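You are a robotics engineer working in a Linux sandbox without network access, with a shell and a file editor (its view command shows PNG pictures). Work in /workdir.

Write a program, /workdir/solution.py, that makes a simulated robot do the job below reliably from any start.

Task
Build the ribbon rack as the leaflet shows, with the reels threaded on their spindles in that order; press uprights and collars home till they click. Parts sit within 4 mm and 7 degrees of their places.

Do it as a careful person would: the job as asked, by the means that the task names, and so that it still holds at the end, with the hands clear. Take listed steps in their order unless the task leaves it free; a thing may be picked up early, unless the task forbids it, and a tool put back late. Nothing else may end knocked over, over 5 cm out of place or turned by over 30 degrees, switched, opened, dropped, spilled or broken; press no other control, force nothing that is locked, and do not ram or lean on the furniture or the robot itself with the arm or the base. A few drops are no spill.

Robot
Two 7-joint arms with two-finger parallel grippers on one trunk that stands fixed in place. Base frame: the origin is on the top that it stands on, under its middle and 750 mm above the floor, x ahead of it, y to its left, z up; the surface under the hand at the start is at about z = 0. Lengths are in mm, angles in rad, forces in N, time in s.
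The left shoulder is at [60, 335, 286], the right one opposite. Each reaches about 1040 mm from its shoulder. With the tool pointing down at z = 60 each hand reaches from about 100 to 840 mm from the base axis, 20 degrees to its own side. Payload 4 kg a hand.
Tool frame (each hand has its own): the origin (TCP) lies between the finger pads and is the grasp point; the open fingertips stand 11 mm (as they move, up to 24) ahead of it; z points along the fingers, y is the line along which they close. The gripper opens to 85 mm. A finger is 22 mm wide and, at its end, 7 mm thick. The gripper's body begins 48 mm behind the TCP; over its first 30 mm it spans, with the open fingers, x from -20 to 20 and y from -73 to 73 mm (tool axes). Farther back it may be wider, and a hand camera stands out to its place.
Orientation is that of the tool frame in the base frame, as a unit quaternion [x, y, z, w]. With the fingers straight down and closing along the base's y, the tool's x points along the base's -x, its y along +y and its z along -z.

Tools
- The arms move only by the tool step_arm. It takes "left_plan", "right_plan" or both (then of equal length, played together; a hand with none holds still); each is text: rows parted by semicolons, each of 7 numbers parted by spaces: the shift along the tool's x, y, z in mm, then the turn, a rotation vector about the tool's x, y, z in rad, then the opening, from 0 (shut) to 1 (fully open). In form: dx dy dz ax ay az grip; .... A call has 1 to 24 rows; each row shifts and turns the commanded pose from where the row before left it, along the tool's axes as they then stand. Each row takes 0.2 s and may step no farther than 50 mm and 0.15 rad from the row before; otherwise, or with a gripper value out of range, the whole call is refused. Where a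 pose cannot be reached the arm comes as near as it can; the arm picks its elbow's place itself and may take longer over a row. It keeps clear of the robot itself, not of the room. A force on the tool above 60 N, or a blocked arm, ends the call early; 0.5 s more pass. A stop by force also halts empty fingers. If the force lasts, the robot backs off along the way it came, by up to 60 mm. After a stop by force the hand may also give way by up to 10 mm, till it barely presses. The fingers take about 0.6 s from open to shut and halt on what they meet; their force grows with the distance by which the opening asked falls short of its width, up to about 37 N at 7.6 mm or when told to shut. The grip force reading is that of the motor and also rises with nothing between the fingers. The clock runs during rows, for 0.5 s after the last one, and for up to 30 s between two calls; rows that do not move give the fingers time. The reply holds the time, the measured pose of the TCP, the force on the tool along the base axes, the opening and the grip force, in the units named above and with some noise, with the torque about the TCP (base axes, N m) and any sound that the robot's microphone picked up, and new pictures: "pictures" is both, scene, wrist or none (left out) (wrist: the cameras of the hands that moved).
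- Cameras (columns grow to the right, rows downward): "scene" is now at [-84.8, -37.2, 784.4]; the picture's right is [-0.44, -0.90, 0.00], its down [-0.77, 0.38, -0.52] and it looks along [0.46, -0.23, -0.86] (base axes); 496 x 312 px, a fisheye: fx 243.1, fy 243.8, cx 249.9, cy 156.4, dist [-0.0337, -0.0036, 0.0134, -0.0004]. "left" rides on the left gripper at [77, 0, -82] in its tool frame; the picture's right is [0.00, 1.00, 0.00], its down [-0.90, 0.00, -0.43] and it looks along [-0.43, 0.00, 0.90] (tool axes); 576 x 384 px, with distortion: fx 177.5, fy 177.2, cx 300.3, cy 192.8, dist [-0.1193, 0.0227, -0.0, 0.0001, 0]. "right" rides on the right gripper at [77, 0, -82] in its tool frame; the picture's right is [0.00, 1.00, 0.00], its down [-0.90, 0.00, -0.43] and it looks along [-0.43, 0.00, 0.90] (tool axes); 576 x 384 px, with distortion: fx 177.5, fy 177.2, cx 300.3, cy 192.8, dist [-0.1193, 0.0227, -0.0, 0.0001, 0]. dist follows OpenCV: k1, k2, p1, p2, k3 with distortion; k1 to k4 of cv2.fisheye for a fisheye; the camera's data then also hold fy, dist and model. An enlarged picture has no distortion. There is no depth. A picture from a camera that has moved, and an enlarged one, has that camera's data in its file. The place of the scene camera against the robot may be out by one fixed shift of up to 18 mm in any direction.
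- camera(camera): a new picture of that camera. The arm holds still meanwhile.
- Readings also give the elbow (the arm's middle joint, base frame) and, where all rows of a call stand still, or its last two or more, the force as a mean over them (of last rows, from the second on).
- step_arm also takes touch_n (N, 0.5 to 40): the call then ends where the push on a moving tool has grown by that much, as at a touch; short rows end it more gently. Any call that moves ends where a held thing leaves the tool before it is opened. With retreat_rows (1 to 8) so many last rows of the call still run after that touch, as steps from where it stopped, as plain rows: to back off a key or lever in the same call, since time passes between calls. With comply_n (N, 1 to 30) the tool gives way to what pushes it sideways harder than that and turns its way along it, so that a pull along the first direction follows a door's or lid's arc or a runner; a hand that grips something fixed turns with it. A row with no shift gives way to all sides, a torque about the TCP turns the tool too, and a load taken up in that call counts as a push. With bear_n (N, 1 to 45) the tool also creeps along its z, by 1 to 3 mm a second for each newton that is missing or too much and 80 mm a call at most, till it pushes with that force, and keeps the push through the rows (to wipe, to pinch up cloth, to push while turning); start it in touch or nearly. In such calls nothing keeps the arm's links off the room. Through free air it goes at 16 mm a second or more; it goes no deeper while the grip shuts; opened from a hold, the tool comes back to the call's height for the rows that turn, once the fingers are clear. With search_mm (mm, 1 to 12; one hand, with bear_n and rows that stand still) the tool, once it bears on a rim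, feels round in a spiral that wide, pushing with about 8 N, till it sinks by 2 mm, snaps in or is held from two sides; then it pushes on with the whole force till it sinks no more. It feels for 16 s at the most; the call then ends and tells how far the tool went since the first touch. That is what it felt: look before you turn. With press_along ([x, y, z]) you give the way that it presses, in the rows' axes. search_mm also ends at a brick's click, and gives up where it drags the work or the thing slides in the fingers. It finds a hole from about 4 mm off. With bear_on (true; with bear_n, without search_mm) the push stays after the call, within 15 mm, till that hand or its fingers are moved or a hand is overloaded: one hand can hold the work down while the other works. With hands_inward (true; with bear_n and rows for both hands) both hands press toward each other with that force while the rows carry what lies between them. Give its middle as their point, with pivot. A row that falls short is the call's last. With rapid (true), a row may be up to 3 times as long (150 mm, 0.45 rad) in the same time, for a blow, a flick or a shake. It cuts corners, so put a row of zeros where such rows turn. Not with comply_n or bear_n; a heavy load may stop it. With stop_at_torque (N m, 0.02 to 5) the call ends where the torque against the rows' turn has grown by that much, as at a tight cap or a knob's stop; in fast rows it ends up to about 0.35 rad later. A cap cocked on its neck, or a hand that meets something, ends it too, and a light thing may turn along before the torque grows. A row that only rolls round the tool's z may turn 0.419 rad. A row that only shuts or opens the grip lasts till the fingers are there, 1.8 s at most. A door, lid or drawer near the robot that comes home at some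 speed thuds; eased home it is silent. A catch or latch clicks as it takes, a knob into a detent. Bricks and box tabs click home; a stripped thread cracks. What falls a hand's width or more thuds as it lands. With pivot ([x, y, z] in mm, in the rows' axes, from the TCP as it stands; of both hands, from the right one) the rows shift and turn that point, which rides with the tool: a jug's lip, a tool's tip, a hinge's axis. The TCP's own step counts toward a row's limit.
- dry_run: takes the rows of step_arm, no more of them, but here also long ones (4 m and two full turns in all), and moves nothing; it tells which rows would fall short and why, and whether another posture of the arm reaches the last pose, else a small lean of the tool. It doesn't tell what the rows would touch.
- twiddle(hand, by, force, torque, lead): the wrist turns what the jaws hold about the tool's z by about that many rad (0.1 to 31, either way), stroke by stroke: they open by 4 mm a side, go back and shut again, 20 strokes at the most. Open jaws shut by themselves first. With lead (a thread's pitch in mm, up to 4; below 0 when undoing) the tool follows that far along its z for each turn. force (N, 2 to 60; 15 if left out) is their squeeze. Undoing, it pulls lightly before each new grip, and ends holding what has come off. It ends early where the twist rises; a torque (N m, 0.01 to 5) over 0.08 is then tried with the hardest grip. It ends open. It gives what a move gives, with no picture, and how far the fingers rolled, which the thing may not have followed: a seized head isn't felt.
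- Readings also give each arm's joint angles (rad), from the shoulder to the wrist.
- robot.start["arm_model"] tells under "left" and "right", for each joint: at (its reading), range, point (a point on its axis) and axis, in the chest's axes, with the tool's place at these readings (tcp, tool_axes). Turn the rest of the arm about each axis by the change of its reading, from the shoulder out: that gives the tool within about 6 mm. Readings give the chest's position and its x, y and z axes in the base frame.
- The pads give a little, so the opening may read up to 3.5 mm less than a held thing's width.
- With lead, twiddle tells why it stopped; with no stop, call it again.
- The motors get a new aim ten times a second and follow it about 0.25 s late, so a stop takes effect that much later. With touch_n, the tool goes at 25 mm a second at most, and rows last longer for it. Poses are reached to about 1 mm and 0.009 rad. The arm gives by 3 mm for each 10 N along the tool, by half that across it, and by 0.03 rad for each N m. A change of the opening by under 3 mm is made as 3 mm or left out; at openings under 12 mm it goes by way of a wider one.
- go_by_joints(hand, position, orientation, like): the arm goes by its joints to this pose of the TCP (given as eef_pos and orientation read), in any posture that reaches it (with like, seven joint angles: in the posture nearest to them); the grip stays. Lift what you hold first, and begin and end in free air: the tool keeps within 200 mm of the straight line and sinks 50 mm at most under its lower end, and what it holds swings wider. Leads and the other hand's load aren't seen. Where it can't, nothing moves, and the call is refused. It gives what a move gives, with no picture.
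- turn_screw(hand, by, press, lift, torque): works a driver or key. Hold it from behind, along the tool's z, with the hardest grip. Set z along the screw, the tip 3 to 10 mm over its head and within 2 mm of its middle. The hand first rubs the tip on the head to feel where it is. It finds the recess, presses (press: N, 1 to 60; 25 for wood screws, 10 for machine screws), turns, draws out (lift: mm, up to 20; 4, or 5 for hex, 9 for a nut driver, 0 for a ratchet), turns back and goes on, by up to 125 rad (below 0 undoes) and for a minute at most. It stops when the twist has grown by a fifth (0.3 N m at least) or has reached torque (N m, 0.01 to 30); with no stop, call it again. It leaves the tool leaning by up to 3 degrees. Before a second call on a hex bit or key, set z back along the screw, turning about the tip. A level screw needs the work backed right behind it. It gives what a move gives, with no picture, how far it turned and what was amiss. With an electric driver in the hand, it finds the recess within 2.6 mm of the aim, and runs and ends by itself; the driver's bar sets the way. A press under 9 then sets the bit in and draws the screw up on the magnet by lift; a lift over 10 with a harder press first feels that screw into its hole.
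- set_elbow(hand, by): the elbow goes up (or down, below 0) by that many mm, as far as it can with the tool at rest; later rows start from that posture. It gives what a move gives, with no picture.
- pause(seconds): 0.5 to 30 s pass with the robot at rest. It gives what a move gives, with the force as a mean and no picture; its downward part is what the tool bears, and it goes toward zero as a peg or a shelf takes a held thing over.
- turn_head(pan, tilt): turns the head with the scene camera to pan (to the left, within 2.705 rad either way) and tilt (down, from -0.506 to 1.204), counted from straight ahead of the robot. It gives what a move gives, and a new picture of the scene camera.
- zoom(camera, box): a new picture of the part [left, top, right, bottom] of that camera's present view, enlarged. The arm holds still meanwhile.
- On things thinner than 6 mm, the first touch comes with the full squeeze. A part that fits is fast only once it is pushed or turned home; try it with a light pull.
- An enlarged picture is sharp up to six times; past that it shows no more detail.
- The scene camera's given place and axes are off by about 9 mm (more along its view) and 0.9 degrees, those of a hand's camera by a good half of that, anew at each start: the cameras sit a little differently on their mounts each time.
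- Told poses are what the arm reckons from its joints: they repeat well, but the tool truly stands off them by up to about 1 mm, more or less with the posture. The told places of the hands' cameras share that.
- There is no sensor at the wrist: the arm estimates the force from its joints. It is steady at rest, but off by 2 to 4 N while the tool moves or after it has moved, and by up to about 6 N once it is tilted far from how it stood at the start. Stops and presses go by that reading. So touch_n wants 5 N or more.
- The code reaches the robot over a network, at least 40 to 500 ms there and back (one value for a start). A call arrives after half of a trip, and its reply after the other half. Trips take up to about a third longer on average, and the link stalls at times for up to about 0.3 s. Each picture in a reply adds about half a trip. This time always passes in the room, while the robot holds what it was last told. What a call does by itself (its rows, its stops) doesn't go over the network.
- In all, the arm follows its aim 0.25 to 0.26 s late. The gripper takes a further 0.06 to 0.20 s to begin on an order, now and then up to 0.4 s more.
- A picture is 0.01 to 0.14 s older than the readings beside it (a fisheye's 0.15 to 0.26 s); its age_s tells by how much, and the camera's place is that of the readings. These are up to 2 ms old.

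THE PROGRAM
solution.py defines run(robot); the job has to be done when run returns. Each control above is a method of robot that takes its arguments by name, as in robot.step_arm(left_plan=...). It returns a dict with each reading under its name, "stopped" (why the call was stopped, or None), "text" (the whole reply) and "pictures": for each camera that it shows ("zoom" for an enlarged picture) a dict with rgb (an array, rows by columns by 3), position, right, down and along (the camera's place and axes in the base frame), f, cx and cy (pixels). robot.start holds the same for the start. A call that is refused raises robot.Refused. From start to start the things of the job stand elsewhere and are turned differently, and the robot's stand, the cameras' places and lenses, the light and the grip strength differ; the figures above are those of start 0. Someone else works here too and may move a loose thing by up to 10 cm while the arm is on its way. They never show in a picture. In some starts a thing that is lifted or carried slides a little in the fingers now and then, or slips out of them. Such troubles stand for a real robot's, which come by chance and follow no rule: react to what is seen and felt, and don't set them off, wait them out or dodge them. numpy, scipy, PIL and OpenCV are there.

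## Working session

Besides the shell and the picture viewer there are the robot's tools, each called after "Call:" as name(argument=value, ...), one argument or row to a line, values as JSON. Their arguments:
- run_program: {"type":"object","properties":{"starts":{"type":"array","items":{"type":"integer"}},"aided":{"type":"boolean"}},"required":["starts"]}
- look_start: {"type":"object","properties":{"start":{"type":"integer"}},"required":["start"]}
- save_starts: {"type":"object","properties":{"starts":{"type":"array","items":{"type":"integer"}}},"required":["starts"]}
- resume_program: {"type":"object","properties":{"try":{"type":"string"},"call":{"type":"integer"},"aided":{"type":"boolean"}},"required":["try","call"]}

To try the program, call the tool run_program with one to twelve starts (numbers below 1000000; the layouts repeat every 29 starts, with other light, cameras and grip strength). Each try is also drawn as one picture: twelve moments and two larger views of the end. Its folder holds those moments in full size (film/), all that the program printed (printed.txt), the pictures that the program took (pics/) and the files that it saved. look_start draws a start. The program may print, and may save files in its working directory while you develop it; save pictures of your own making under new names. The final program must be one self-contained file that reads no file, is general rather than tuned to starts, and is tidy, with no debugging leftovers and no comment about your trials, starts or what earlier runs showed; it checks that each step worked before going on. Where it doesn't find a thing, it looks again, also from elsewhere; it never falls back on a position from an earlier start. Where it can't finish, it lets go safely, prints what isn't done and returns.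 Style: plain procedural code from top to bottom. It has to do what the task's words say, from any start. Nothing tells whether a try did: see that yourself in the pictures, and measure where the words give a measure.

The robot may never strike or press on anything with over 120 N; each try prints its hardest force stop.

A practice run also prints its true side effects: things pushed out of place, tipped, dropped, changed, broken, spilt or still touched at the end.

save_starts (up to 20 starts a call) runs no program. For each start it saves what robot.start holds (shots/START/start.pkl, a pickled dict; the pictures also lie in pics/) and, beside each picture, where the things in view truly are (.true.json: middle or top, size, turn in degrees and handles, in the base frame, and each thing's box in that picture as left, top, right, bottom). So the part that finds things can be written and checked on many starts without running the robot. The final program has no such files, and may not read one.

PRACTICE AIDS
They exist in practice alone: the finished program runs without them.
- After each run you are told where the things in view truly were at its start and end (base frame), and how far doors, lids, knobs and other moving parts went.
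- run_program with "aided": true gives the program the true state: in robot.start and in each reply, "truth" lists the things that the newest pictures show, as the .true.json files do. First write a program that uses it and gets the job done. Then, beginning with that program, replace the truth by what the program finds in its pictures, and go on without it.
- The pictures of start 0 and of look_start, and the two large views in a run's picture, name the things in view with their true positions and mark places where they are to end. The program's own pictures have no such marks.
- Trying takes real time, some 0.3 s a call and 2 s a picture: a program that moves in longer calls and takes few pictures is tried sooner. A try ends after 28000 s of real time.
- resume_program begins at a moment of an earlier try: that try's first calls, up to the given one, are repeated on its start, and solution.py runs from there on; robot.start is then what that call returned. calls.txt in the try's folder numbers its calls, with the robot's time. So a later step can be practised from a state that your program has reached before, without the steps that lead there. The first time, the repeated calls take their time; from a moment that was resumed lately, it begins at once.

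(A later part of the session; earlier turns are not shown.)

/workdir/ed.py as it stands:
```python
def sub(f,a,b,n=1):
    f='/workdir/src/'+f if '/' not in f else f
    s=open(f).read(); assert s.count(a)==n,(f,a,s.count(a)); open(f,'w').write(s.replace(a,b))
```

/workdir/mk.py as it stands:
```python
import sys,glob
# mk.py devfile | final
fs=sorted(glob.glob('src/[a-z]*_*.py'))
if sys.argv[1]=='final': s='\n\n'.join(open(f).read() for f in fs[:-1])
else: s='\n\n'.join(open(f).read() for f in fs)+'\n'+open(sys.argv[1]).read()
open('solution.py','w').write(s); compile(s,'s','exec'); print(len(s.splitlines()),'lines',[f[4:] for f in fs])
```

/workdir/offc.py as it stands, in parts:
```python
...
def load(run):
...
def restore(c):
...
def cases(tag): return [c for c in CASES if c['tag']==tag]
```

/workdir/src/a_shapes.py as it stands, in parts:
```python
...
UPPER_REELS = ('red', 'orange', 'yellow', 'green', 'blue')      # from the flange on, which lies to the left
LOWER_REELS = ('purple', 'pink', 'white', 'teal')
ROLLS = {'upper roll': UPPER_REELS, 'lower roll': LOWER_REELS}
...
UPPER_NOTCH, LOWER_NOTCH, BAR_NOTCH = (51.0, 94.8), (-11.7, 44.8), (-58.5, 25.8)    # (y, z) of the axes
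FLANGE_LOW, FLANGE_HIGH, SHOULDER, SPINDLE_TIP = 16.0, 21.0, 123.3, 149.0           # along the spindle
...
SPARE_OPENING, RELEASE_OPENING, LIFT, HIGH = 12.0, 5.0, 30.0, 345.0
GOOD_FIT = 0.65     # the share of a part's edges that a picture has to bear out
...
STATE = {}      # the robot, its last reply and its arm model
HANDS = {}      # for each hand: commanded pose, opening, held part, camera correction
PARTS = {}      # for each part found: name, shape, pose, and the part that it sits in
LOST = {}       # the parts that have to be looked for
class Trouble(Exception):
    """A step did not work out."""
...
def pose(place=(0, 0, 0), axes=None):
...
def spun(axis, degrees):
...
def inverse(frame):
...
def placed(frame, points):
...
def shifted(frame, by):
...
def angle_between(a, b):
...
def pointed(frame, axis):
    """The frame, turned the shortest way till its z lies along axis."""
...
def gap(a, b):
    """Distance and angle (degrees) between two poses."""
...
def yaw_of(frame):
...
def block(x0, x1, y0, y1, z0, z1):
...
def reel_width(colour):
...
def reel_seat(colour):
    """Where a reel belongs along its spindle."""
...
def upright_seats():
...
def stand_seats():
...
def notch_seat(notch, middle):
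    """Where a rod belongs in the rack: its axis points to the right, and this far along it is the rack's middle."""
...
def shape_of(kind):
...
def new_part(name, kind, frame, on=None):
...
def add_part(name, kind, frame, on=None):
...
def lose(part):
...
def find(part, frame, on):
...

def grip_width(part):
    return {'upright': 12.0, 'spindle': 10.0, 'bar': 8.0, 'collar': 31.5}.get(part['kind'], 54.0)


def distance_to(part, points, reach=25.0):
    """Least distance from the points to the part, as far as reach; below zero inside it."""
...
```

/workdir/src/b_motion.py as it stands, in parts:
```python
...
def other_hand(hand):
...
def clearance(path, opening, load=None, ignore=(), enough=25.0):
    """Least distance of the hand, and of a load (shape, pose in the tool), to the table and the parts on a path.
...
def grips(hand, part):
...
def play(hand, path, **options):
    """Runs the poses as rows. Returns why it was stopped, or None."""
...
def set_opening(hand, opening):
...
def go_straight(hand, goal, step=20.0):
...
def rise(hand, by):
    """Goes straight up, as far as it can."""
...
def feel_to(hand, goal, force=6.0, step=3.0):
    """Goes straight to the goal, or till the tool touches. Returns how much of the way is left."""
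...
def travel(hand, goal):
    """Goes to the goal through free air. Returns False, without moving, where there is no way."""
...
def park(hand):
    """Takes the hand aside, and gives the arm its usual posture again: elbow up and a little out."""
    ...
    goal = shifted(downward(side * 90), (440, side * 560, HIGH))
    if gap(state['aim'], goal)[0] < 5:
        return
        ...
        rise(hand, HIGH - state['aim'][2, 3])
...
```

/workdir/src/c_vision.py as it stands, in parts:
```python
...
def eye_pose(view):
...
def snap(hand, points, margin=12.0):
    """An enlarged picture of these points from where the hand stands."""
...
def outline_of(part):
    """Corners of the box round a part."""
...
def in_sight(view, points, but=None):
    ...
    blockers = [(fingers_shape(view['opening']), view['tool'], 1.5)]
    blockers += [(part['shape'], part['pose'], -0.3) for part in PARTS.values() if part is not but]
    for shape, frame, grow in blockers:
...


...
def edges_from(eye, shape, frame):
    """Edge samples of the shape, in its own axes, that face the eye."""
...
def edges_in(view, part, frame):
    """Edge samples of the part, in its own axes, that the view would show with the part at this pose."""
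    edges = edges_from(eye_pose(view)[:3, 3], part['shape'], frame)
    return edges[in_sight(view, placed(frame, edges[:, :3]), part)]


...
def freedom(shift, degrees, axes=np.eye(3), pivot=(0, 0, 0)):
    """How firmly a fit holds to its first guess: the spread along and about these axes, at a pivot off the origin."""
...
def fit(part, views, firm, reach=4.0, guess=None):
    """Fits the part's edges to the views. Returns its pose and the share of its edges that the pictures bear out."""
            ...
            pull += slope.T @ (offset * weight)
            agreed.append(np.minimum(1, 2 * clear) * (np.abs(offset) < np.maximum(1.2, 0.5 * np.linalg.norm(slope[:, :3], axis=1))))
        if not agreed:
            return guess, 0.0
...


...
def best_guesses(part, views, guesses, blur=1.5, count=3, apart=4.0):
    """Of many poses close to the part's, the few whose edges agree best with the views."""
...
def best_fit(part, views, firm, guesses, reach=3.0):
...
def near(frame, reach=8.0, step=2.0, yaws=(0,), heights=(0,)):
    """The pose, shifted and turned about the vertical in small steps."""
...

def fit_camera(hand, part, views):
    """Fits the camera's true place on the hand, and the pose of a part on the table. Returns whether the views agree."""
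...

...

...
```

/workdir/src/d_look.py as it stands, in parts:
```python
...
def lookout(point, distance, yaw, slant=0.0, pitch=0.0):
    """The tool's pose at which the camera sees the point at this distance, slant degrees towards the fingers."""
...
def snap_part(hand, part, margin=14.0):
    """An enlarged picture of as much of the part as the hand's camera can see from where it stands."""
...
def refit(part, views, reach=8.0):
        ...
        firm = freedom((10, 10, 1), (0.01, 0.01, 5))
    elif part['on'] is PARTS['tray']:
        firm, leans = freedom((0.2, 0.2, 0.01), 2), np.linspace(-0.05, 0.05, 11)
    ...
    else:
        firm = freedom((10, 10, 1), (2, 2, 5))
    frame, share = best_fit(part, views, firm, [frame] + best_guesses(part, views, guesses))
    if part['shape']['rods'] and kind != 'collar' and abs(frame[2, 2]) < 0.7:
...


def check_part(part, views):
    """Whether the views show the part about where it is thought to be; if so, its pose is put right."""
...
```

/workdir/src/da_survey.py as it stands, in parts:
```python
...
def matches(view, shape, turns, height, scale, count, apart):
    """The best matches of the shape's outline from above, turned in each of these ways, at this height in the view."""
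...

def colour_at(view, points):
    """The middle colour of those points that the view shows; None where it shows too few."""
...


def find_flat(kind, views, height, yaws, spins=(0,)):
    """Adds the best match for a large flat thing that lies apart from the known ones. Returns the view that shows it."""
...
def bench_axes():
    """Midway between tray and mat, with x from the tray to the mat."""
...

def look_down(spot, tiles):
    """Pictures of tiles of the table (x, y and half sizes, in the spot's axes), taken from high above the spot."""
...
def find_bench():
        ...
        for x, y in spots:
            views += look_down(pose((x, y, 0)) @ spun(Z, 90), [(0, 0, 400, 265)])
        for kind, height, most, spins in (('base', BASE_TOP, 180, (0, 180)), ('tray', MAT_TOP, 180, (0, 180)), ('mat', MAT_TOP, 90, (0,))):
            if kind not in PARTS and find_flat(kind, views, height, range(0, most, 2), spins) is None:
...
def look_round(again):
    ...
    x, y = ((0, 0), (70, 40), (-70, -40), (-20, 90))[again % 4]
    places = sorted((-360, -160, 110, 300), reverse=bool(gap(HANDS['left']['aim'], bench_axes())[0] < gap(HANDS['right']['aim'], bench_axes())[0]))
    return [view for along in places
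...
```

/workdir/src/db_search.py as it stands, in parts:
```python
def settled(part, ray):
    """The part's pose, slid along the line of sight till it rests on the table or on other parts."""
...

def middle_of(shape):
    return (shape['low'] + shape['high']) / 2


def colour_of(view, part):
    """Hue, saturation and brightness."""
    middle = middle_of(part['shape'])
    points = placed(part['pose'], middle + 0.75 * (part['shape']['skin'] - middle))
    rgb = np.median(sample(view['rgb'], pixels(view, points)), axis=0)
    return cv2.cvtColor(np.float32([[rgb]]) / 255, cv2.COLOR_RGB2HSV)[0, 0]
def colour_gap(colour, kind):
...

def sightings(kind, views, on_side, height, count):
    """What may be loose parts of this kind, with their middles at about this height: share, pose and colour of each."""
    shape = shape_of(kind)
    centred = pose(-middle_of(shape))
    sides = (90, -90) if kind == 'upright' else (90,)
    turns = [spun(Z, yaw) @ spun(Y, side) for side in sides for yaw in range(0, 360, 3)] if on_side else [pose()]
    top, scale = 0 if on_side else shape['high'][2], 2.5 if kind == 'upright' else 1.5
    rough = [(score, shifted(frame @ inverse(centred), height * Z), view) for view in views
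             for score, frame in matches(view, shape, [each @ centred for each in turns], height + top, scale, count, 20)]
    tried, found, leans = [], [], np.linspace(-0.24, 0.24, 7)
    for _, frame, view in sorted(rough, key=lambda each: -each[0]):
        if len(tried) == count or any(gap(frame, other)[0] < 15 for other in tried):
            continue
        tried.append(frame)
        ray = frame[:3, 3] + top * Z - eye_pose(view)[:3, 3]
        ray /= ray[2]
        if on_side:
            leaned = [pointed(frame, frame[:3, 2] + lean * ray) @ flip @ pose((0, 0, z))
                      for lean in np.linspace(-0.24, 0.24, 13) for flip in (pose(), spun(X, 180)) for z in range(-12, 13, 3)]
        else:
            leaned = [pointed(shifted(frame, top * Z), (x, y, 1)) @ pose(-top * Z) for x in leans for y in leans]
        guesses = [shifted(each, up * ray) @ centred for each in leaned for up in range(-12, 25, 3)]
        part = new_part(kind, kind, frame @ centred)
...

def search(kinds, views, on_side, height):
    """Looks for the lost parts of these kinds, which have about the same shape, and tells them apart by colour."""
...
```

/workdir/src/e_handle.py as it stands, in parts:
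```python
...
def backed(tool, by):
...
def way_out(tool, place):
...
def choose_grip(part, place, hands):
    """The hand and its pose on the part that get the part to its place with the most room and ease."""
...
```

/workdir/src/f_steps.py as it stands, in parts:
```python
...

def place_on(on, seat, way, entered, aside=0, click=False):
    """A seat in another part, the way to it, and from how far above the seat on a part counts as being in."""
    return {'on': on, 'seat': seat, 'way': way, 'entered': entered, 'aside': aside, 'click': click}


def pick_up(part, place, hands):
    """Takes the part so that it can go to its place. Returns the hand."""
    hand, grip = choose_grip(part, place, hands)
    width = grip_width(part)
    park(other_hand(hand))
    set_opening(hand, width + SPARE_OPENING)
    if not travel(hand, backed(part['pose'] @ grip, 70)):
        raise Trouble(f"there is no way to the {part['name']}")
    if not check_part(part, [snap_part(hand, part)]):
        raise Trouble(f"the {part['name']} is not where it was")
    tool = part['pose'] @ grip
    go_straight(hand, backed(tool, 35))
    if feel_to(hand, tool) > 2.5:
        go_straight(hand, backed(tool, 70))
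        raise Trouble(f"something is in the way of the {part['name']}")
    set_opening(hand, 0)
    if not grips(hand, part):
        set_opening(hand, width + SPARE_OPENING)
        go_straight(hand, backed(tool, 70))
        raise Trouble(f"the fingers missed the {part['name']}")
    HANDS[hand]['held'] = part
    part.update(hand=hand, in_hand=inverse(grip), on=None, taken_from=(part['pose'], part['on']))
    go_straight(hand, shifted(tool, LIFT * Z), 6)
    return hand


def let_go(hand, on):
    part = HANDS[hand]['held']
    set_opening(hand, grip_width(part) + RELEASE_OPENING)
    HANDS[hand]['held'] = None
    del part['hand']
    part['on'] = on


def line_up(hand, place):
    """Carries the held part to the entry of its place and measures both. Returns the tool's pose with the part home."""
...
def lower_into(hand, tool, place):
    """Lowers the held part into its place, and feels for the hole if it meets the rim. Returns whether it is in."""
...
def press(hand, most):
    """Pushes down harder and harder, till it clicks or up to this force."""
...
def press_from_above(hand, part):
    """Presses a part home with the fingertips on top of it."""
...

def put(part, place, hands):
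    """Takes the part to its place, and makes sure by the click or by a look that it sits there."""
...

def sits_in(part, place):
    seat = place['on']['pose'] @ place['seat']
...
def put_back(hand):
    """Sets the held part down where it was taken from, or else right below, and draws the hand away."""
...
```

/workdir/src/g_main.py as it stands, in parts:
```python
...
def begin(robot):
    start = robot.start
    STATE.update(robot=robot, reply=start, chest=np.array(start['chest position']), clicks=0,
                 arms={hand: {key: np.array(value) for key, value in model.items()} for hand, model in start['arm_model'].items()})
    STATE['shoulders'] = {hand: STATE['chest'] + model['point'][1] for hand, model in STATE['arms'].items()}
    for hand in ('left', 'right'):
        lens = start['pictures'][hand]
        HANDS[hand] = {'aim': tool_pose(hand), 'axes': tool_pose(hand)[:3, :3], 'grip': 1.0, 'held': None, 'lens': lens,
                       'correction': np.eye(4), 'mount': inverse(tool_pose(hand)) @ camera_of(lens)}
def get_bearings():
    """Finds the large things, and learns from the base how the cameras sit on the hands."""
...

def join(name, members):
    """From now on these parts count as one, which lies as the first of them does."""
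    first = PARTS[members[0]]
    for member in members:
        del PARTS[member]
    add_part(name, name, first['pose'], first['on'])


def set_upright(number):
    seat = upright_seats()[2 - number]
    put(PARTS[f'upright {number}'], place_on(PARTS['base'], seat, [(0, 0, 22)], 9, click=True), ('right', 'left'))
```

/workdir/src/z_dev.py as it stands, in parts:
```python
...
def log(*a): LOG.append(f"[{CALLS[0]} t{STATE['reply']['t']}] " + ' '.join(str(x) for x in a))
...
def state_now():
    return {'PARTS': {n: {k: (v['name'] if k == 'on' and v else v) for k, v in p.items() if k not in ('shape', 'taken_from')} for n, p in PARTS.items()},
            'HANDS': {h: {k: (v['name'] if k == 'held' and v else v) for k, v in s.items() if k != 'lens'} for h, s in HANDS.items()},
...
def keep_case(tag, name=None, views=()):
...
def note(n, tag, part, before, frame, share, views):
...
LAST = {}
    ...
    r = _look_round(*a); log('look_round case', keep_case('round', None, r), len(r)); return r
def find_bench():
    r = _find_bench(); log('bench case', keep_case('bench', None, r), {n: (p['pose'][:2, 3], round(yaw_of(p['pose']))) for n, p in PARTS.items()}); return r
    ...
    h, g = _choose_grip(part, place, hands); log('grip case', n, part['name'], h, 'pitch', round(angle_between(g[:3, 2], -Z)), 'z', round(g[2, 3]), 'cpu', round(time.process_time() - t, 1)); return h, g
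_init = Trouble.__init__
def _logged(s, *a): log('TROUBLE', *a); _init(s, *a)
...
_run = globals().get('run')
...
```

```bash
cd /workdir; python3 - <<'EOF'
exec(open('/workdir/ed.py').read())
s=open('src/db_search.py').read()
a=s.index('def sightings');b=s.index('def search')
s=s[:a]+'''def sightings(kind, views, on_side, height, count):
    """What may be loose parts of this kind, with their middles at about this height: share, pose and colour of each."""
    shape = shape_of(kind)
    centred = pose(-middle_of(shape))
    sides = (90, -90) if kind == 'upright' else (90,)
    turns = [spun(Z, yaw) @ spun(Y, side) for side in sides for yaw in range(0, 360, 3)] if on_side else [pose()]
    top, scale = 0 if on_side else shape['high'][2], 2.5 if kind == 'upright' else 1.5
    rough = [(score, shifted(frame, height * Z), view) for view in views
             for score, frame in matches(view, shape, [each @ centred for each in turns], height + top, scale, count, 20)]
    taken, found = [placed(part['pose'], middle_of(part['shape'])) for part in PARTS.values() if part['on'] is None and is_small(part)], []
    for _, frame, view in sorted(rough, key=lambda each: -each[0]):
        middle = placed(frame, middle_of(shape))
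        if len(found) < count and all(np.hypot(*(middle - other)[:2]) > 15 for other in taken):
            taken.append(middle)
            part = new_part(kind, kind, frame)
            part['pose'], share = fit_loose(part, view, 4.0)
            seen = len(edges_in(view, part, part['pose'])) / len(edges_from(eye_pose(view)[:3, 3], shape, part['pose']))
            found.append((share * seen ** 0.2, settled(part, line_of_sight(view, middle)), colour_of(view, part)))
    return found


'''+s[b:]
s=s.replace('''def middle_of(shape):
    return (shape['low'] + shape['high']) / 2


''','')
open('src/db_search.py','w').write(s)
sub('a_shapes.py','def grip_width','''def middle_of(shape):
    return (shape['low'] + shape['high']) / 2


def is_small(part):
    return part['kind'] not in ('base', 'rack', 'tray', 'mat', 'leaflet')


def grip_width''')
sub('c_vision.py','''            agreed.append(np.minimum(1, 2 * clear) * (np.abs(offset) < np.maximum(1.2, 0.5 * np.linalg.norm(slope[:, :3], axis=1))))
''','''            allowed = np.maximum(1.2, 0.5 * np.linalg.norm(slope[:, :3], axis=1))
            agreed.append(np.minimum(1, 2 * clear) / (1 + np.abs(offset / allowed) ** 4))
''')
sub('c_vision.py','''def fit_camera(''','''def line_of_sight(view, point):
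    """The step towards the camera that raises the point by 1 mm."""
    ray = eye_pose(view)[:3, 3] - point
    return ray / ray[2]


def look_alikes(part, frame, view):
    """Poses of a loose part that differ in height, slant or end for end, and look much the same in the view."""
    middle, leans = middle_of(part['shape']), np.linspace(-0.24, 0.24, 7)
    frame = frame @ pose(middle)
    ray = line_of_sight(view, frame[:3, 3])
    if abs(frame[2, 2]) < 0.7:
        flips = (pose(), spun(X, 180)) if part['kind'] in ('spindle', *ROLLS) else (pose(),)
        leaned = [pointed(frame, frame[:3, 2] + lean * ray) @ flip @ pose((0, 0, z))
                  for lean in np.linspace(-0.2, 0.2, 11) for flip in flips for z in range(-12, 13, 3)]
    else:
        top = pose(part['shape']['high'] * Z)
        leaned = [pointed(frame @ top, (x, y, 1)) @ inverse(top) for x in leans for y in leans]
    return [shifted(each, up * ray) @ pose(-middle) for each in leaned for up in range(-15, 16, 3)]


def fit_loose(part, view, reach):
    """Fits a part that may lie at any height and slant. Returns its pose and the share borne out."""
    frame, middle = part['pose'], pose(middle_of(part['shape']))
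    for step in range(4):
        guesses = (look_alikes(part, frame, view) if step % 2 else
                   [each @ inverse(middle) for each in near(frame @ middle, reach, reach / 4, (-2, 0, 2), (-6, 0, 6))])
        frame, share = best_fit(part, [view], freedom(10, 10, pivot=frame[:3, :3] @ middle[:3, 3]),
                                [frame] + best_guesses(dict(part, pose=frame), [view], guesses, 1.0, 4, 2.5))
        reach = 4.0
    return frame, share


def fit_camera(''')
sub('c_vision.py',"for part in PARTS.values() if part is not but]","for part in PARTS.values() if part['name'] != but]")
sub('c_vision.py',"placed(frame, edges[:, :3]), part)]","placed(frame, edges[:, :3]), part['name'])]")
sub('db_search.py',"new_part(kind, kind, frame)","new_part('sighting', kind, frame)")
EOF
time python3 t10.py 017_start18 016_start13 017_start19 016_start11 017_start4 017_start12 > /tmp/a.txt & python3 t10.py 016_start10 016_start6 017_start3 017_start14 017_start16 > /tmp/b.txt; wait; cat /tmp/a.txt /tmp/b.txt | sed 's/np.float64//g; s/[()]//g'
```

```text
== 017_start18 6 0.38; 0.39; 0.87; 0.92; LOST []
spi[-2,0,2] t94/95 spi[-1,0,-2] t92/90 bar[-4,-1,2] t86/3 colnone [ 566. -213.   13.] col[-1,0,1] t4/0
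{'spindle': [0.9, 0.88, 0.42], 'bar': [0.86, 0.55, 0.44], 'collar': [0.84, 0.82, 0.36]} [[36, 44, 81], [40, 68, 48], [23, 12, 31]] reels 0.77
== 016_start13 8 0.52; 0.83; LOST []
spi[-2,2,0] t95/95 bar[-1,0,-1] t90/3 colnone [ 570. -214.   13.] col[-2,1,0] t1/0
{'spindle': [0.81, 0.54, 0.3], 'bar': [0.69, 0.52, 0.4], 'collar': [0.88, 0.82, 0.45]} [[36, 48, 69], [39, 74, 42], [40, 12, 40]] reels 0.84
== 017_start19 6 0.35; 0.74; 0.85; 0.91; LOST ['bar']
spi[0,-1,3] t90/92 colnone [ 567. -215.   13.] col[-1,-1,4] t13/0
{'spindle': [0.84, 0.31, 0.31], 'bar': [0.65, 0.56, 0.37], 'collar': [0.87, 0.79, 0.49]} [[38, 43, 58], [37, 48, 49], [50, 5, 36]] reels 0.81
== 016_start11 8 0.37; 0.86; 0.92; LOST []
spi[-1,1,1] t92/92 uprnone [ 530. -197.   32.] barnone [ 700. -133.   11.] colnone [ 554. -102.   14.] col[-2,-1,1] t1/0
{'upright': [0.85, 0.54, 0.45], 'spindle': [0.93, 0.61, 0.49], 'bar': [0.65, 0.26, 0.22], 'collar': [0.83, 0.82, 0.41]} [[34, 42, 71], [39, 72, 48], [18, 6, 27]] reels 0.85
== 017_start4 6 0.46; 0.89; 0.89; 0.94; LOST ['bar']
spi[0,0,0] t95/95 col[-1,-1,2] t4/0 colnone [ 569. -215.   14.]
{'spindle': [0.8, 0.39, 0.23], 'bar': [0.57, 0.36, 0.31], 'collar': [0.86, 0.81, 0.43]} [[37, 40, 50], [39, 44, 35], [58, 4, 35]] reels 0.81
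== 017_start12 6 0.48; 0.9; 0.89; 0.94; LOST []
spinone [ 707. -337.   -7.] bar[3,0,-12] t87/9 col[0,0,2] t7/0 colnone [ 570. -216.   14.]
{'spindle': [0.81, 0.39, 0.14], 'bar': [0.71, 0.44, 0.26], 'collar': [0.81, 0.79, 0.58]} [[33, 36, 81], [37, 70, 47], [4, 5, 36]] reels 0.84
== 016_start10 6 0.85; 0.25; LOST ['bar']
spi[-1,0,1] t89/90 colnone [ 570. -215.   13.] col[-2,0,1] t2/0
{'spindle': [0.78, 0.29, 0.27], 'bar': [0.61, 0.45, 0.37], 'collar': [0.9, 0.84, 0.33]} [[36, 39, 88], [35, 63, 44], [15, 7, 33]] reels 0.76
== 016_start6 6 0.44; 0.86; LOST []
spi[0,-1,2] t97/99 bar[-4,-2,6] t89/0 col[1,-1,1] t4/0 colnone [ 569. -316.   14.]
{'spindle': [0.85, 0.68, 0.31], 'bar': [0.72, 0.69, 0.46], 'collar': [0.91, 0.85, 0.41]} [[30, 44, 67], [34, 64, 44], [20, 12, 27]] reels 0.84
== 017_start3 6 0.91; 0.9; 0.92; 0.92; LOST []
barnone [ 678. -297.   26.] col[-1,0,0] t17/19 colnone [ 555. -214.   13.]
{'bar': [0.83, 0.55, 0.41], 'collar': [0.8, 0.77, 0.42]} [[42, 64, 51], [41, 4, 20]] reels 0.84
== 017_start14 6 0.53; 0.89; 0.9; 0.93; LOST []
spinone [ 420. -467.   -0.] bar[-2,-1,3] t89/3 colnone [ 534. -220.   14.] col[-2,0,1] t2/0
{'spindle': [0.76, 0.34, 0.25], 'bar': [0.68, 0.59, 0.56], 'collar': [0.91, 0.88, 0.37]} [[32, 49, 53], [38, 73, 48], [30, 14, 29]] reels 0.9
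== 017_start16 6 0.84; 0.29; 0.88; 0.93; LOST []
spi[1,-2,2] t83/85 bar[-2,-2,2] t89/34 col[-1,-2,4] t16/32 colnone [ 571. -216.   13.]
{'spindle': [0.87, 0.67, 0.34], 'bar': [0.8, 0.6, 0.46], 'collar': [0.84, 0.69, 0.44]} [[35, 43, 74], [37, 69, 53], [31, 14, 35]] reels 0.81
real	2m29.204s
user	2m27.055s
sys	0m1.526s
```

```bash
cd /workdir; python3 - <<'EOF'
exec(open('/workdir/ed.py').read())
s=open('src/c_vision.py').read()
a=s.index('def line_of_sight');b=s.index('def fit_camera')
s=s[:a]+'''def line_of_sight(view, part):
    """The step towards the camera that raises the part by 1 mm."""
    ray = eye_pose(view)[:3, 3] - placed(part['pose'], middle_of(part['shape']))
    return ray / ray[2]


def look_alikes(part, ray):
    """Poses of a loose part that differ in height, slant or end for end, and look much the same along the ray."""
    middle, leans = pose(middle_of(part['shape'])), np.linspace(-0.36, 0.36, 9)
    frame = part['pose'] @ middle
    if abs(frame[2, 2]) < 0.7:
        flips = (pose(), spun(X, 180)) if part['kind'] in ('spindle', *ROLLS) else (pose(),)
        leaned = [pointed(frame, frame[:3, 2] + lean * ray) @ flip @ pose((0, 0, z))
                  for lean in np.linspace(-0.2, 0.2, 11) for flip in flips for z in range(-30, 31, 3)]
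    else:
        top = pose(part['shape']['high'] * Z)
        leaned = [pointed(frame @ top, (x, y, 1)) @ inverse(top) for x in leans for y in leans]
    slides = np.array([pose(up * ray) for up in range(-9, 25, 3)])
    return (slides[:, None] @ np.array(leaned) @ inverse(middle)).reshape(-1, 4, 4)


def fit_loose(part, views, ray):
    """Fits a part whose height and slant are hardly known. Returns its pose and the share borne out."""
    guesses = [each for rough in best_guesses(part, views, look_alikes(part, ray), 1.5, 5, 5)
               for each in best_guesses(part, views, near(rough, 3, 1.5, (-1, 0, 1), (-3, 0, 3)), 0.8, 2, 2)]
    return best_fit(part, views, freedom(6, 6), guesses)


'''+s[b:]
open('src/c_vision.py','w').write(s)
s=open('src/db_search.py').read()
a=s.index('def sightings')
s=s[:a]+'''def sightings(kind, views, on_side, height, count):
    """What may be loose parts of this kind, with their middles at about this height."""
    shape = shape_of(kind)
    sides = (90, -90) if kind == 'upright' else (90,)
    turns = [spun(Z, yaw) @ spun(Y, side) for side in sides for yaw in range(0, 360, 3)] if on_side else [pose()]
    turns = [each @ pose(-middle_of(shape)) for each in turns]
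    top, scale = 0 if on_side else shape['high'][2], 2.5 if kind == 'upright' else 1.5
    rough = [(score, shifted(frame, height * Z), view) for view in views
             for score, frame in matches(view, shape, turns, height + top, scale, count, 20)]
    taken = [placed(part['pose'], middle_of(part['shape'])) for part in PARTS.values() if part['on'] is None and is_small(part)]
    found = []
    for _, frame, view in sorted(rough, key=lambda each: -each[0]):
        middle = placed(frame, middle_of(shape))
        if len(found) < count and all(np.hypot(*(middle - other)[:2]) > 15 for other in taken):
            taken.append(middle)
            part = new_part('sighting', kind, frame)
            ray = line_of_sight(view, part)
            part['pose'], share = fit_loose(part, [view], ray)
            seen = len(edges_in(view, part, part['pose'])) / len(edges_from(eye_pose(view)[:3, 3], shape, part['pose']))
            found.append({'share': share * seen ** 0.2, 'colour': colour_of(view, part), 'ray': ray, 'rough': frame, 'part': part})
    return found


def look_closely(part, ray):
    """Fits a part to two close pictures from either side. Returns whether they bear out its shape and colour."""
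    spot = pose(placed(part['pose'], middle_of(part['shape'])) * (1, 1, 0), bench_axes()[:3, :3])
    views = [view for x, y in ((-80, 50), (80, 10)) for view in look_down(spot @ pose((x, y, 0)), [outline_of(part)], 200, 25)]
    if not views:
        return False
    part['pose'], share = fit_loose(part, views, ray)
    part['pose'], share = fit(part, views, freedom(6, 6), 2.0)
    alone = max((*fit(part, [view], freedom(2, 0.5), 2.0)[::-1], view) for view in views)
    return alone[0] - colour_gap(colour_of(alone[2], part), part['kind']) > GOOD_FIT - 0.05


def search(kinds, views, on_side, height):
    """Looks for the lost parts of these kinds, which have about the same shape, and tells them apart by colour."""
    lost = [part for part in LOST.values() if part['kind'] in kinds]
    found = sightings(lost[0]['kind'], views, on_side, height, len(lost) + 5) if lost else []
    while lost and found:
        merit = np.array([[each['share'] - colour_gap(each['colour'], part['kind']) for each in found] for part in lost])
        i, j = np.unravel_index(merit.argmax(), merit.shape)
        part, sighting = lost[i], found.pop(j)
        if merit[i, j] < 0.4:
            break
        if part['kind'] in UPPER_REELS + LOWER_REELS and not on_side:
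            top = sighting['part']['pose'] @ pose(sighting['part']['shape']['high'] * Z)
            part['pose'] = top @ pose(-part['shape']['high'] * Z)
            part['pose'], sure = settled(part, sighting['ray']), merit[i, j] > GOOD_FIT
        else:
            part['pose'] = sighting['rough']
            sure = look_closely(part, sighting['ray'])
        if sure:
            find(lost.pop(i), part['pose'], None)


def is_shown(part, views):
    """Whether the views that see most of the part bear it out; if so, its pose is put right."""
    counts = [len(edges_in(view, part, part['pose'])) * view['f'] for view in views]
    return any(check_part(part, [views[i]]) for i in np.argsort(counts)[:-4:-1] if counts[i] > 0.4 * max(counts))


def take_stock():
    """Looks over the whole bench: which parts are still where they were, and where the others are."""
    views = look_round(STATE['rounds'])
    STATE['rounds'] += 1
    for part in list(PARTS.values()):
        bare = not any(other['on'] is part for other in PARTS.values())
        if is_small(part) and bare and part['on'] in (None, PARTS['tray']) and not is_shown(part, views):
            lose(part)
    for part in list(LOST.values()):
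        for on, seat in part.pop('seats', ()):
            part.update(pose=on['pose'] @ seat, on=on)
            if is_shown(part, views) and gap(part['pose'], on['pose'] @ seat)[0] < 10:
                find(part, part['pose'], on)
                break
    search(['upright'], views, True, 22)
    for roll in ROLLS:
        search([roll], views, True, 32)
    search(UPPER_REELS + LOWER_REELS, views, False, 18)
    for kind, on_side, height in (('spindle', True, 16), ('bar', True, 15), ('collar', False, 11)):
        search([kind], views, on_side, height)
'''
s=s.replace("""    alone = max((*fit(part, [view], freedom(2, 0.5), 2.0)[::-1], view) for view in views)
    return alone[0] - colour_gap(colour_of(alone[2], part), part['kind']) > GOOD_FIT - 0.05
""","""    merits = [fit(part, [view], freedom(2, 0.5), 2.0)[1] - colour_gap(colour_of(view, part), part['kind']) for view in views]
    return np.mean(merits) > GOOD_FIT - 0.1
""").replace("""    part['pose'], share = fit_loose(part, views, ray)
    part['pose'], share = fit(part, views, freedom(6, 6), 2.0)
""","""    part['pose'] = fit_loose(part, views, ray)[0]
""")
open('src/db_search.py','w').write(s)
s=open('src/da_survey.py').read()
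a=s.index('def colour_at');b=s.index('def find_flat')
s=s[:a]+s[b:]
a=s.index('def look_down');b=s.index('def find_bench')
s=s[:a]+'''def look_down(spot, regions, height=HIGH, margin=0):
    """Pictures of regions (sets of points), taken from above the spot, with the hand at this height or higher."""
    for height in np.arange(height, HIGH + 1, 30):
        goal = lookout(spot[:3, 3], (height + 82) / np.cos(np.radians(9)), yaw_of(spot) - 90, 9)
        stretch = {hand: np.linalg.norm(placed(goal, (0, 0, -309)) - STATE['shoulders'][hand]) for hand in HANDS}
        for hand in sorted(HANDS, key=lambda hand: abs(stretch[hand] - 560)):
            if stretch[hand] < 730 and clearance([goal], 85) > 20:
                park(other_hand(hand))
                if HANDS[hand]['grip'] < 1:
                    set_opening(hand, 85)
                if travel(hand, goal):
                    return [snap(hand, region, margin) for region in regions]
    return []


def tile(spot, y, width, depth):
    return placed(spot, block(-width / 2, width / 2, y - depth / 2, y + depth / 2, 10, 10))


'''+s[b:]
s=s.replace("""            views += look_down(pose((x, y, 0)) @ spun(Z, 90), [(0, 0, 400, 265)])
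""","""            spot = pose((x, y, 0)) @ spun(Z, 90)
            views += look_down(spot, [tile(spot, 0, 800, 530)])
""")
a=s.index("    places = sorted((-360")
s=s[:a]+'''    spots = [bench_axes() @ pose((along + x, y, 0)) for along in (-360, -160, 110, 300)]
    if gap(HANDS['left']['aim'], bench_axes())[0] < gap(HANDS['right']['aim'], bench_axes())[0]:
        spots.reverse()
    return [view for spot in spots for view in look_down(spot, [tile(spot, y, 430, 286) for y in (-110, 110)])]
'''
open('src/da_survey.py','w').write(s)
sub('g_main.py',"clicks=0,","clicks=0, rounds=0,")
sub('g_main.py',"""    for hand in ('left', 'right'):
        park(other_hand(hand))
""","""    for name in (*UPPER_REELS, *LOWER_REELS, 'bar', 'collar 1', 'collar 2'):
        lose(new_part(name, name.split()[0], pose()))
    for hand in ('left', 'right'):
        park(other_hand(hand))
""")
sub('z_dev.py',"_init = Trouble","""_look_closely, _look_down, _take_stock = look_closely, look_down, take_stock
def look_down(*a):
    r = _look_down(*a); LAST['down'] = LAST.get('down', []) + r; return r
def look_closely(part, ray):
    LAST['down'] = []; before = part['pose']; state = state_now(); r = _look_closely(part, ray)
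    n = keep_case('close', part['name'], LAST['down']); CASES[n].update(state, ray=ray, before=before, kind=part['kind'])
    for v in LAST['down']: note(n, 'close', part, before, part['pose'], fit(part, [v], freedom(2, 0.5), 2.0)[1], [v]); log('colour', colour_of(v, part) * (1, 100, 100))
    log('close', part['name'], r, len(LAST['down'])); return r
def take_stock():
    _take_stock(); log('stock', keep_case('stock'), 'LOST', list(LOST), {n: (placed(p['pose'], middle_of(p['shape'])).round().tolist(), round(angle_between(p['pose'][:3, 2], Z))) for n, p in PARTS.items() if is_small(p)})
_init = Trouble""")
sub('z_dev.py',"not in ('shape', 'taken_from')","not in ('shape', 'taken_from', 'seats')")
EOF
cat > dev.py <<'EOF'
def dev(robot):
    begin(robot); get_bearings()
    take_stock()
EOF
python3 mk.py dev.py
cat > t10.py <<'EOF'
exec(open('/workdir/offc.py').read())
for run in sys.argv[1:]:
    load(run);V=restore(cases('round')[0]);LOST.clear();STATE['rounds']=0
    look_round=lambda a:V
    def look_closely(p,ray): print(p['name'],p['pose'][:3,3]);return True
    for name in (*UPPER_REELS, *LOWER_REELS, 'bar', 'collar 1', 'collar 2'): lose(new_part(name, name.split()[0], pose()))
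    t=time.time();take_stock();print(list(LOST),time.time()-t)
EOF
python3 t10.py 017_start4
```

```text
1541 lines ['a_shapes.py', 'b_motion.py', 'c_vision.py', 'd_look.py', 'da_survey.py', 'db_search.py', 'e_handle.py', 'f_steps.py', 'g_main.py', 'z_dev.py']
spindle 1 [ 332.65 -449.35   16.  ]
bar [ 605.3 -335.    15. ]
collar 1 [ 570.79 -213.5    11.  ]
collar 2 [ 569.29 -279.5    11.  ]
[] 16.756569623947144
```

```bash
cd /workdir; python3 - <<'EOF'
exec(open('/workdir/ed.py').read())
s=open('src/f_steps.py').read()
a=s.index('def place_on');b=s.index('def let_go')
s=s[:a]+'''def place_on(on, seat, way, entered, aside=0, click=False):
    """A seat in another part, the way to it, and from how far above the seat on a part counts as being in."""
    return {'on': on, 'seat': seat, 'way': way, 'entered': entered, 'aside': aside, 'click': click, 'clicks': STATE['clicks']}


def approach(part, place, hands):
    """Brings an open hand close to the part, and measures where that lies. Returns the hand and its grip."""
    for _ in range(3):
        hand, grip = choose_grip(part, place, hands)
        planned = part['pose'] @ grip
        park(other_hand(hand))
        set_opening(hand, grip_width(part) + SPARE_OPENING)
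        if not travel(hand, backed(planned, 70)):
            raise Trouble(f"there is no way to the {part['name']}")
        if not check_part(part, [snap_part(hand, part)]):
            raise Trouble(f"the {part['name']} is not where it was")
        distance, angle = gap(planned, part['pose'] @ grip)
        if distance < 4 and angle < 4:
            break
    return hand, grip


def pick_up(part, place, hands):
    """Takes the part so that it can go to its place. Returns the hand."""
    hand, grip = approach(part, place, hands)
    tool = part['pose'] @ grip
    go_straight(hand, backed(tool, 35))
    left = feel_to(hand, tool)
    if left > 5:
        go_straight(hand, backed(tool, 70))
        raise Trouble(f"something is in the way of the {part['name']}")
    if left > 1:
        tool = backed(tool, left + 0.5)
        go_straight(hand, tool)
    set_opening(hand, 0)
    if not grips(hand, part):
        set_opening(hand, grip_width(part) + SPARE_OPENING)
        go_straight(hand, backed(tool, 70))
        raise Trouble(f"the fingers missed the {part['name']}")
    HANDS[hand]['held'] = part
    seats = [] if part['on'] is None else [(part['on'], inverse(part['on']['pose']) @ part['pose'])]
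    part.update(hand=hand, in_hand=inverse(tool) @ part['pose'], on=None, taken_from=(part['pose'], part['on']),
                seats=seats + [(place['on'], place['seat'])])
    go_straight(hand, shifted(tool, LIFT * Z), 6)
    return hand


'''+s[b:]
a=s.index('def put(');b=s.index('def sits_in')
s=s[:a]+'''def carry(part, place, hands):
    """Takes the part to its place and lets go of it there. Returns the hand."""
    hand = pick_up(part, place, hands)
    if not any(lower_into(hand, line_up(hand, place), place) for _ in range(3)):
        raise Trouble(f"the {part['name']} does not go in")
    if part['kind'] == 'upright' and STATE['clicks'] == place['clicks']:
        press(hand, 22)
    let_go(hand, place['on'])
    part['pose'] = place['on']['pose'] @ place['seat']
    play(hand, way_out(HANDS[hand]['aim'], place))
    if not place['click'] and not (check_part(part, [snap_part(hand, part)]) and sits_in(part, place)):
        part['on'] = None
        raise Trouble(f"the {part['name']} does not sit right")
    return hand


def put(part, place, hands):
    """Gets the part into its place, and makes sure by the click or by a look that it sits there."""
    if part['on'] is not place['on'] or not (place['click'] or sits_in(part, place)):
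        hands = [carry(part, place, hands)] * 2
    for hand in hands:
        if place['click'] and STATE['clicks'] == place['clicks']:
            park(other_hand(hand))
            press_from_above(hand, part)
    if place['click'] and STATE['clicks'] == place['clicks']:
        raise Trouble(f"the {part['name']} did not click")


'''+s[b:]
s+='''

def free_hands():
    """Sets down what the hands hold, and takes them up out of the work."""
    for hand, state in HANDS.items():
        for _ in range(2):
            try:
                if state['held'] is not None:
                    put_back(hand)
                rise(hand, 200 - state['aim'][2, 3])
                break
            except Trouble as trouble:
                print(f'While clearing the hands: {trouble}.')


def attempt(names, place, hands):
    """Puts one of these like parts in the place, and takes stock anew whenever that goes wrong. Returns the part."""
    for count in range(6):
        known = [PARTS[name] for name in names if name in PARTS]
        try:
            if not known:
                raise Trouble(f'the {names[0]} is not to be seen')
            part = next((part for part in known if part['on'] is place['on'] and gap(part['pose'], place['on']['pose'] @ place['seat'])[0] < 20),
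                        known[count % len(known)])
            put(part, place, hands)
            return part
        except Trouble as trouble:
            print(f'Looking again: {trouble}.')
            free_hands()
            take_stock()
    raise Trouble(f'the {names[0]} could not be put in its place')
'''
open('src/f_steps.py','w').write(s)
s=open('src/g_main.py').read()
a=s.index('def join')
s=s[:a]+'''def join(name, members):
    """From now on these parts count as one, which lies as the first of them does."""
    for member in members:
        del PARTS[member['name']]
    return add_part(name, name, members[0]['pose'], members[0]['on'])


def remaining(kind):
    return [name for name, part in (*PARTS.items(), *LOST.items()) if part['kind'] == kind]


def set_uprights():
    base = PARTS['base']
    uprights = [attempt([f'upright {number}'], place_on(base, seat, [(0, 0, 22)], 9, click=True), ('right', 'left'))
                for number, seat in zip((2, 1), upright_seats())[::-1]]
    join('rack', [base, *uprights])


def stand_spindle():
    """Stands a spindle in the stand's inner hole, with room round it, and returns it."""
    tray = PARTS['tray']
    inner, outer = (place_on(tray, seat, [(0, 0, 26)], 6) for seat in stand_seats())

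    def distance(name):
        """From the inner hole; a spindle that stands in the outer one can wait there."""
        if name not in PARTS or sits_in(PARTS[name], outer):
            return 1e3
        return distance_to(PARTS[name], [placed(tray['pose'] @ inner['seat'], (0, 0, 30))], 500)

    spindle = attempt(sorted(remaining('spindle'), key=distance)[:1], inner, ('right', 'left'))
    for name in remaining('spindle'):
        if name != spindle['name'] and distance(name) < 75:
            attempt([name], outer, ('right', 'left'))
    return spindle


def make_roll(name):
    """Threads the reels on a spindle and locks them with a collar."""
    spindle = stand_spindle()
    members = [spindle]
    for colour in ROLLS[name]:
        depth = SPINDLE_TIP - reel_seat(colour)[2, 3] + reel_width(colour) / 2
        place = place_on(spindle, reel_seat(colour), [(0, 0, depth + 9)], depth - 8, aside=55)
        members.append(attempt([colour], place, ('left', 'right')))
    place = place_on(spindle, pose((0, 0, SHOULDER + 5)), [(0, 0, 34)], 15, aside=40, click=True)
    join(name, [*members, attempt(remaining('collar'), place, ('right', 'left'))])


def lay_in_rack(name):
    notch, middle, way = {'upper roll': (UPPER_NOTCH, 74.6, [(0, 0, 40)]),
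                          'lower roll': (LOWER_NOTCH, 74.6, [(0, -14, 55), (0, 0, 6)]),
                          'bar': (BAR_NOTCH, 0, [(0, -10, 40), (0, 0, 6)])}[name]
    attempt([name], place_on(PARTS['rack'], notch_seat(notch, middle), way, 4), ('right', 'left'))


def run(robot):
    begin(robot)
    to_do = ['uprights', *ROLLS, 'bar']
    try:
        get_bearings()
        take_stock()
        while to_do:
            if to_do[0] == 'uprights':
                set_uprights()
            else:
                if to_do[0] in ROLLS:
                    make_roll(to_do[0])
                lay_in_rack(to_do[0])
            del to_do[0]
        print('The rack is built.')
    except (Trouble, robot.Refused) as trouble:
        print(f"Stopped, because {trouble}. Not done: {', '.join(to_do)}.")
    free_hands()
    for hand in HANDS:
        park(hand)
'''
s=s.replace("zip((2, 1), upright_seats())[::-1]","zip((1, 2), upright_seats()[::-1])")
open('src/g_main.py','w').write(s)
sub('d_look.py',"""        firm = freedom((10, 10, 1), (2, 2, 5))
""","""        firm, guesses = freedom((10, 10, 3), (4, 4, 5)), near(frame, reach, yaws=(-2, 0, 2), heights=(-4, 0, 4))
""")
sub('d_look.py',"elif part['on'] is PARTS['tray']:","elif part['on'] is PARTS['tray'] and kind != 'bar':")
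sub('b_motion.py',"""    if gap(state['aim'], goal)[0] < 5:""","""    if gap(state['aim'], goal)[0] < 5 or state['held'] is not None:""")
EOF
cat > dev.py <<'EOF'
def dev(robot):
    _run(robot)
EOF
python3 mk.py dev.py
```

```text
1658 lines ['a_shapes.py', 'b_motion.py', 'c_vision.py', 'd_look.py', 'da_survey.py', 'db_search.py', 'e_handle.py', 'f_steps.py', 'g_main.py', 'z_dev.py']
```

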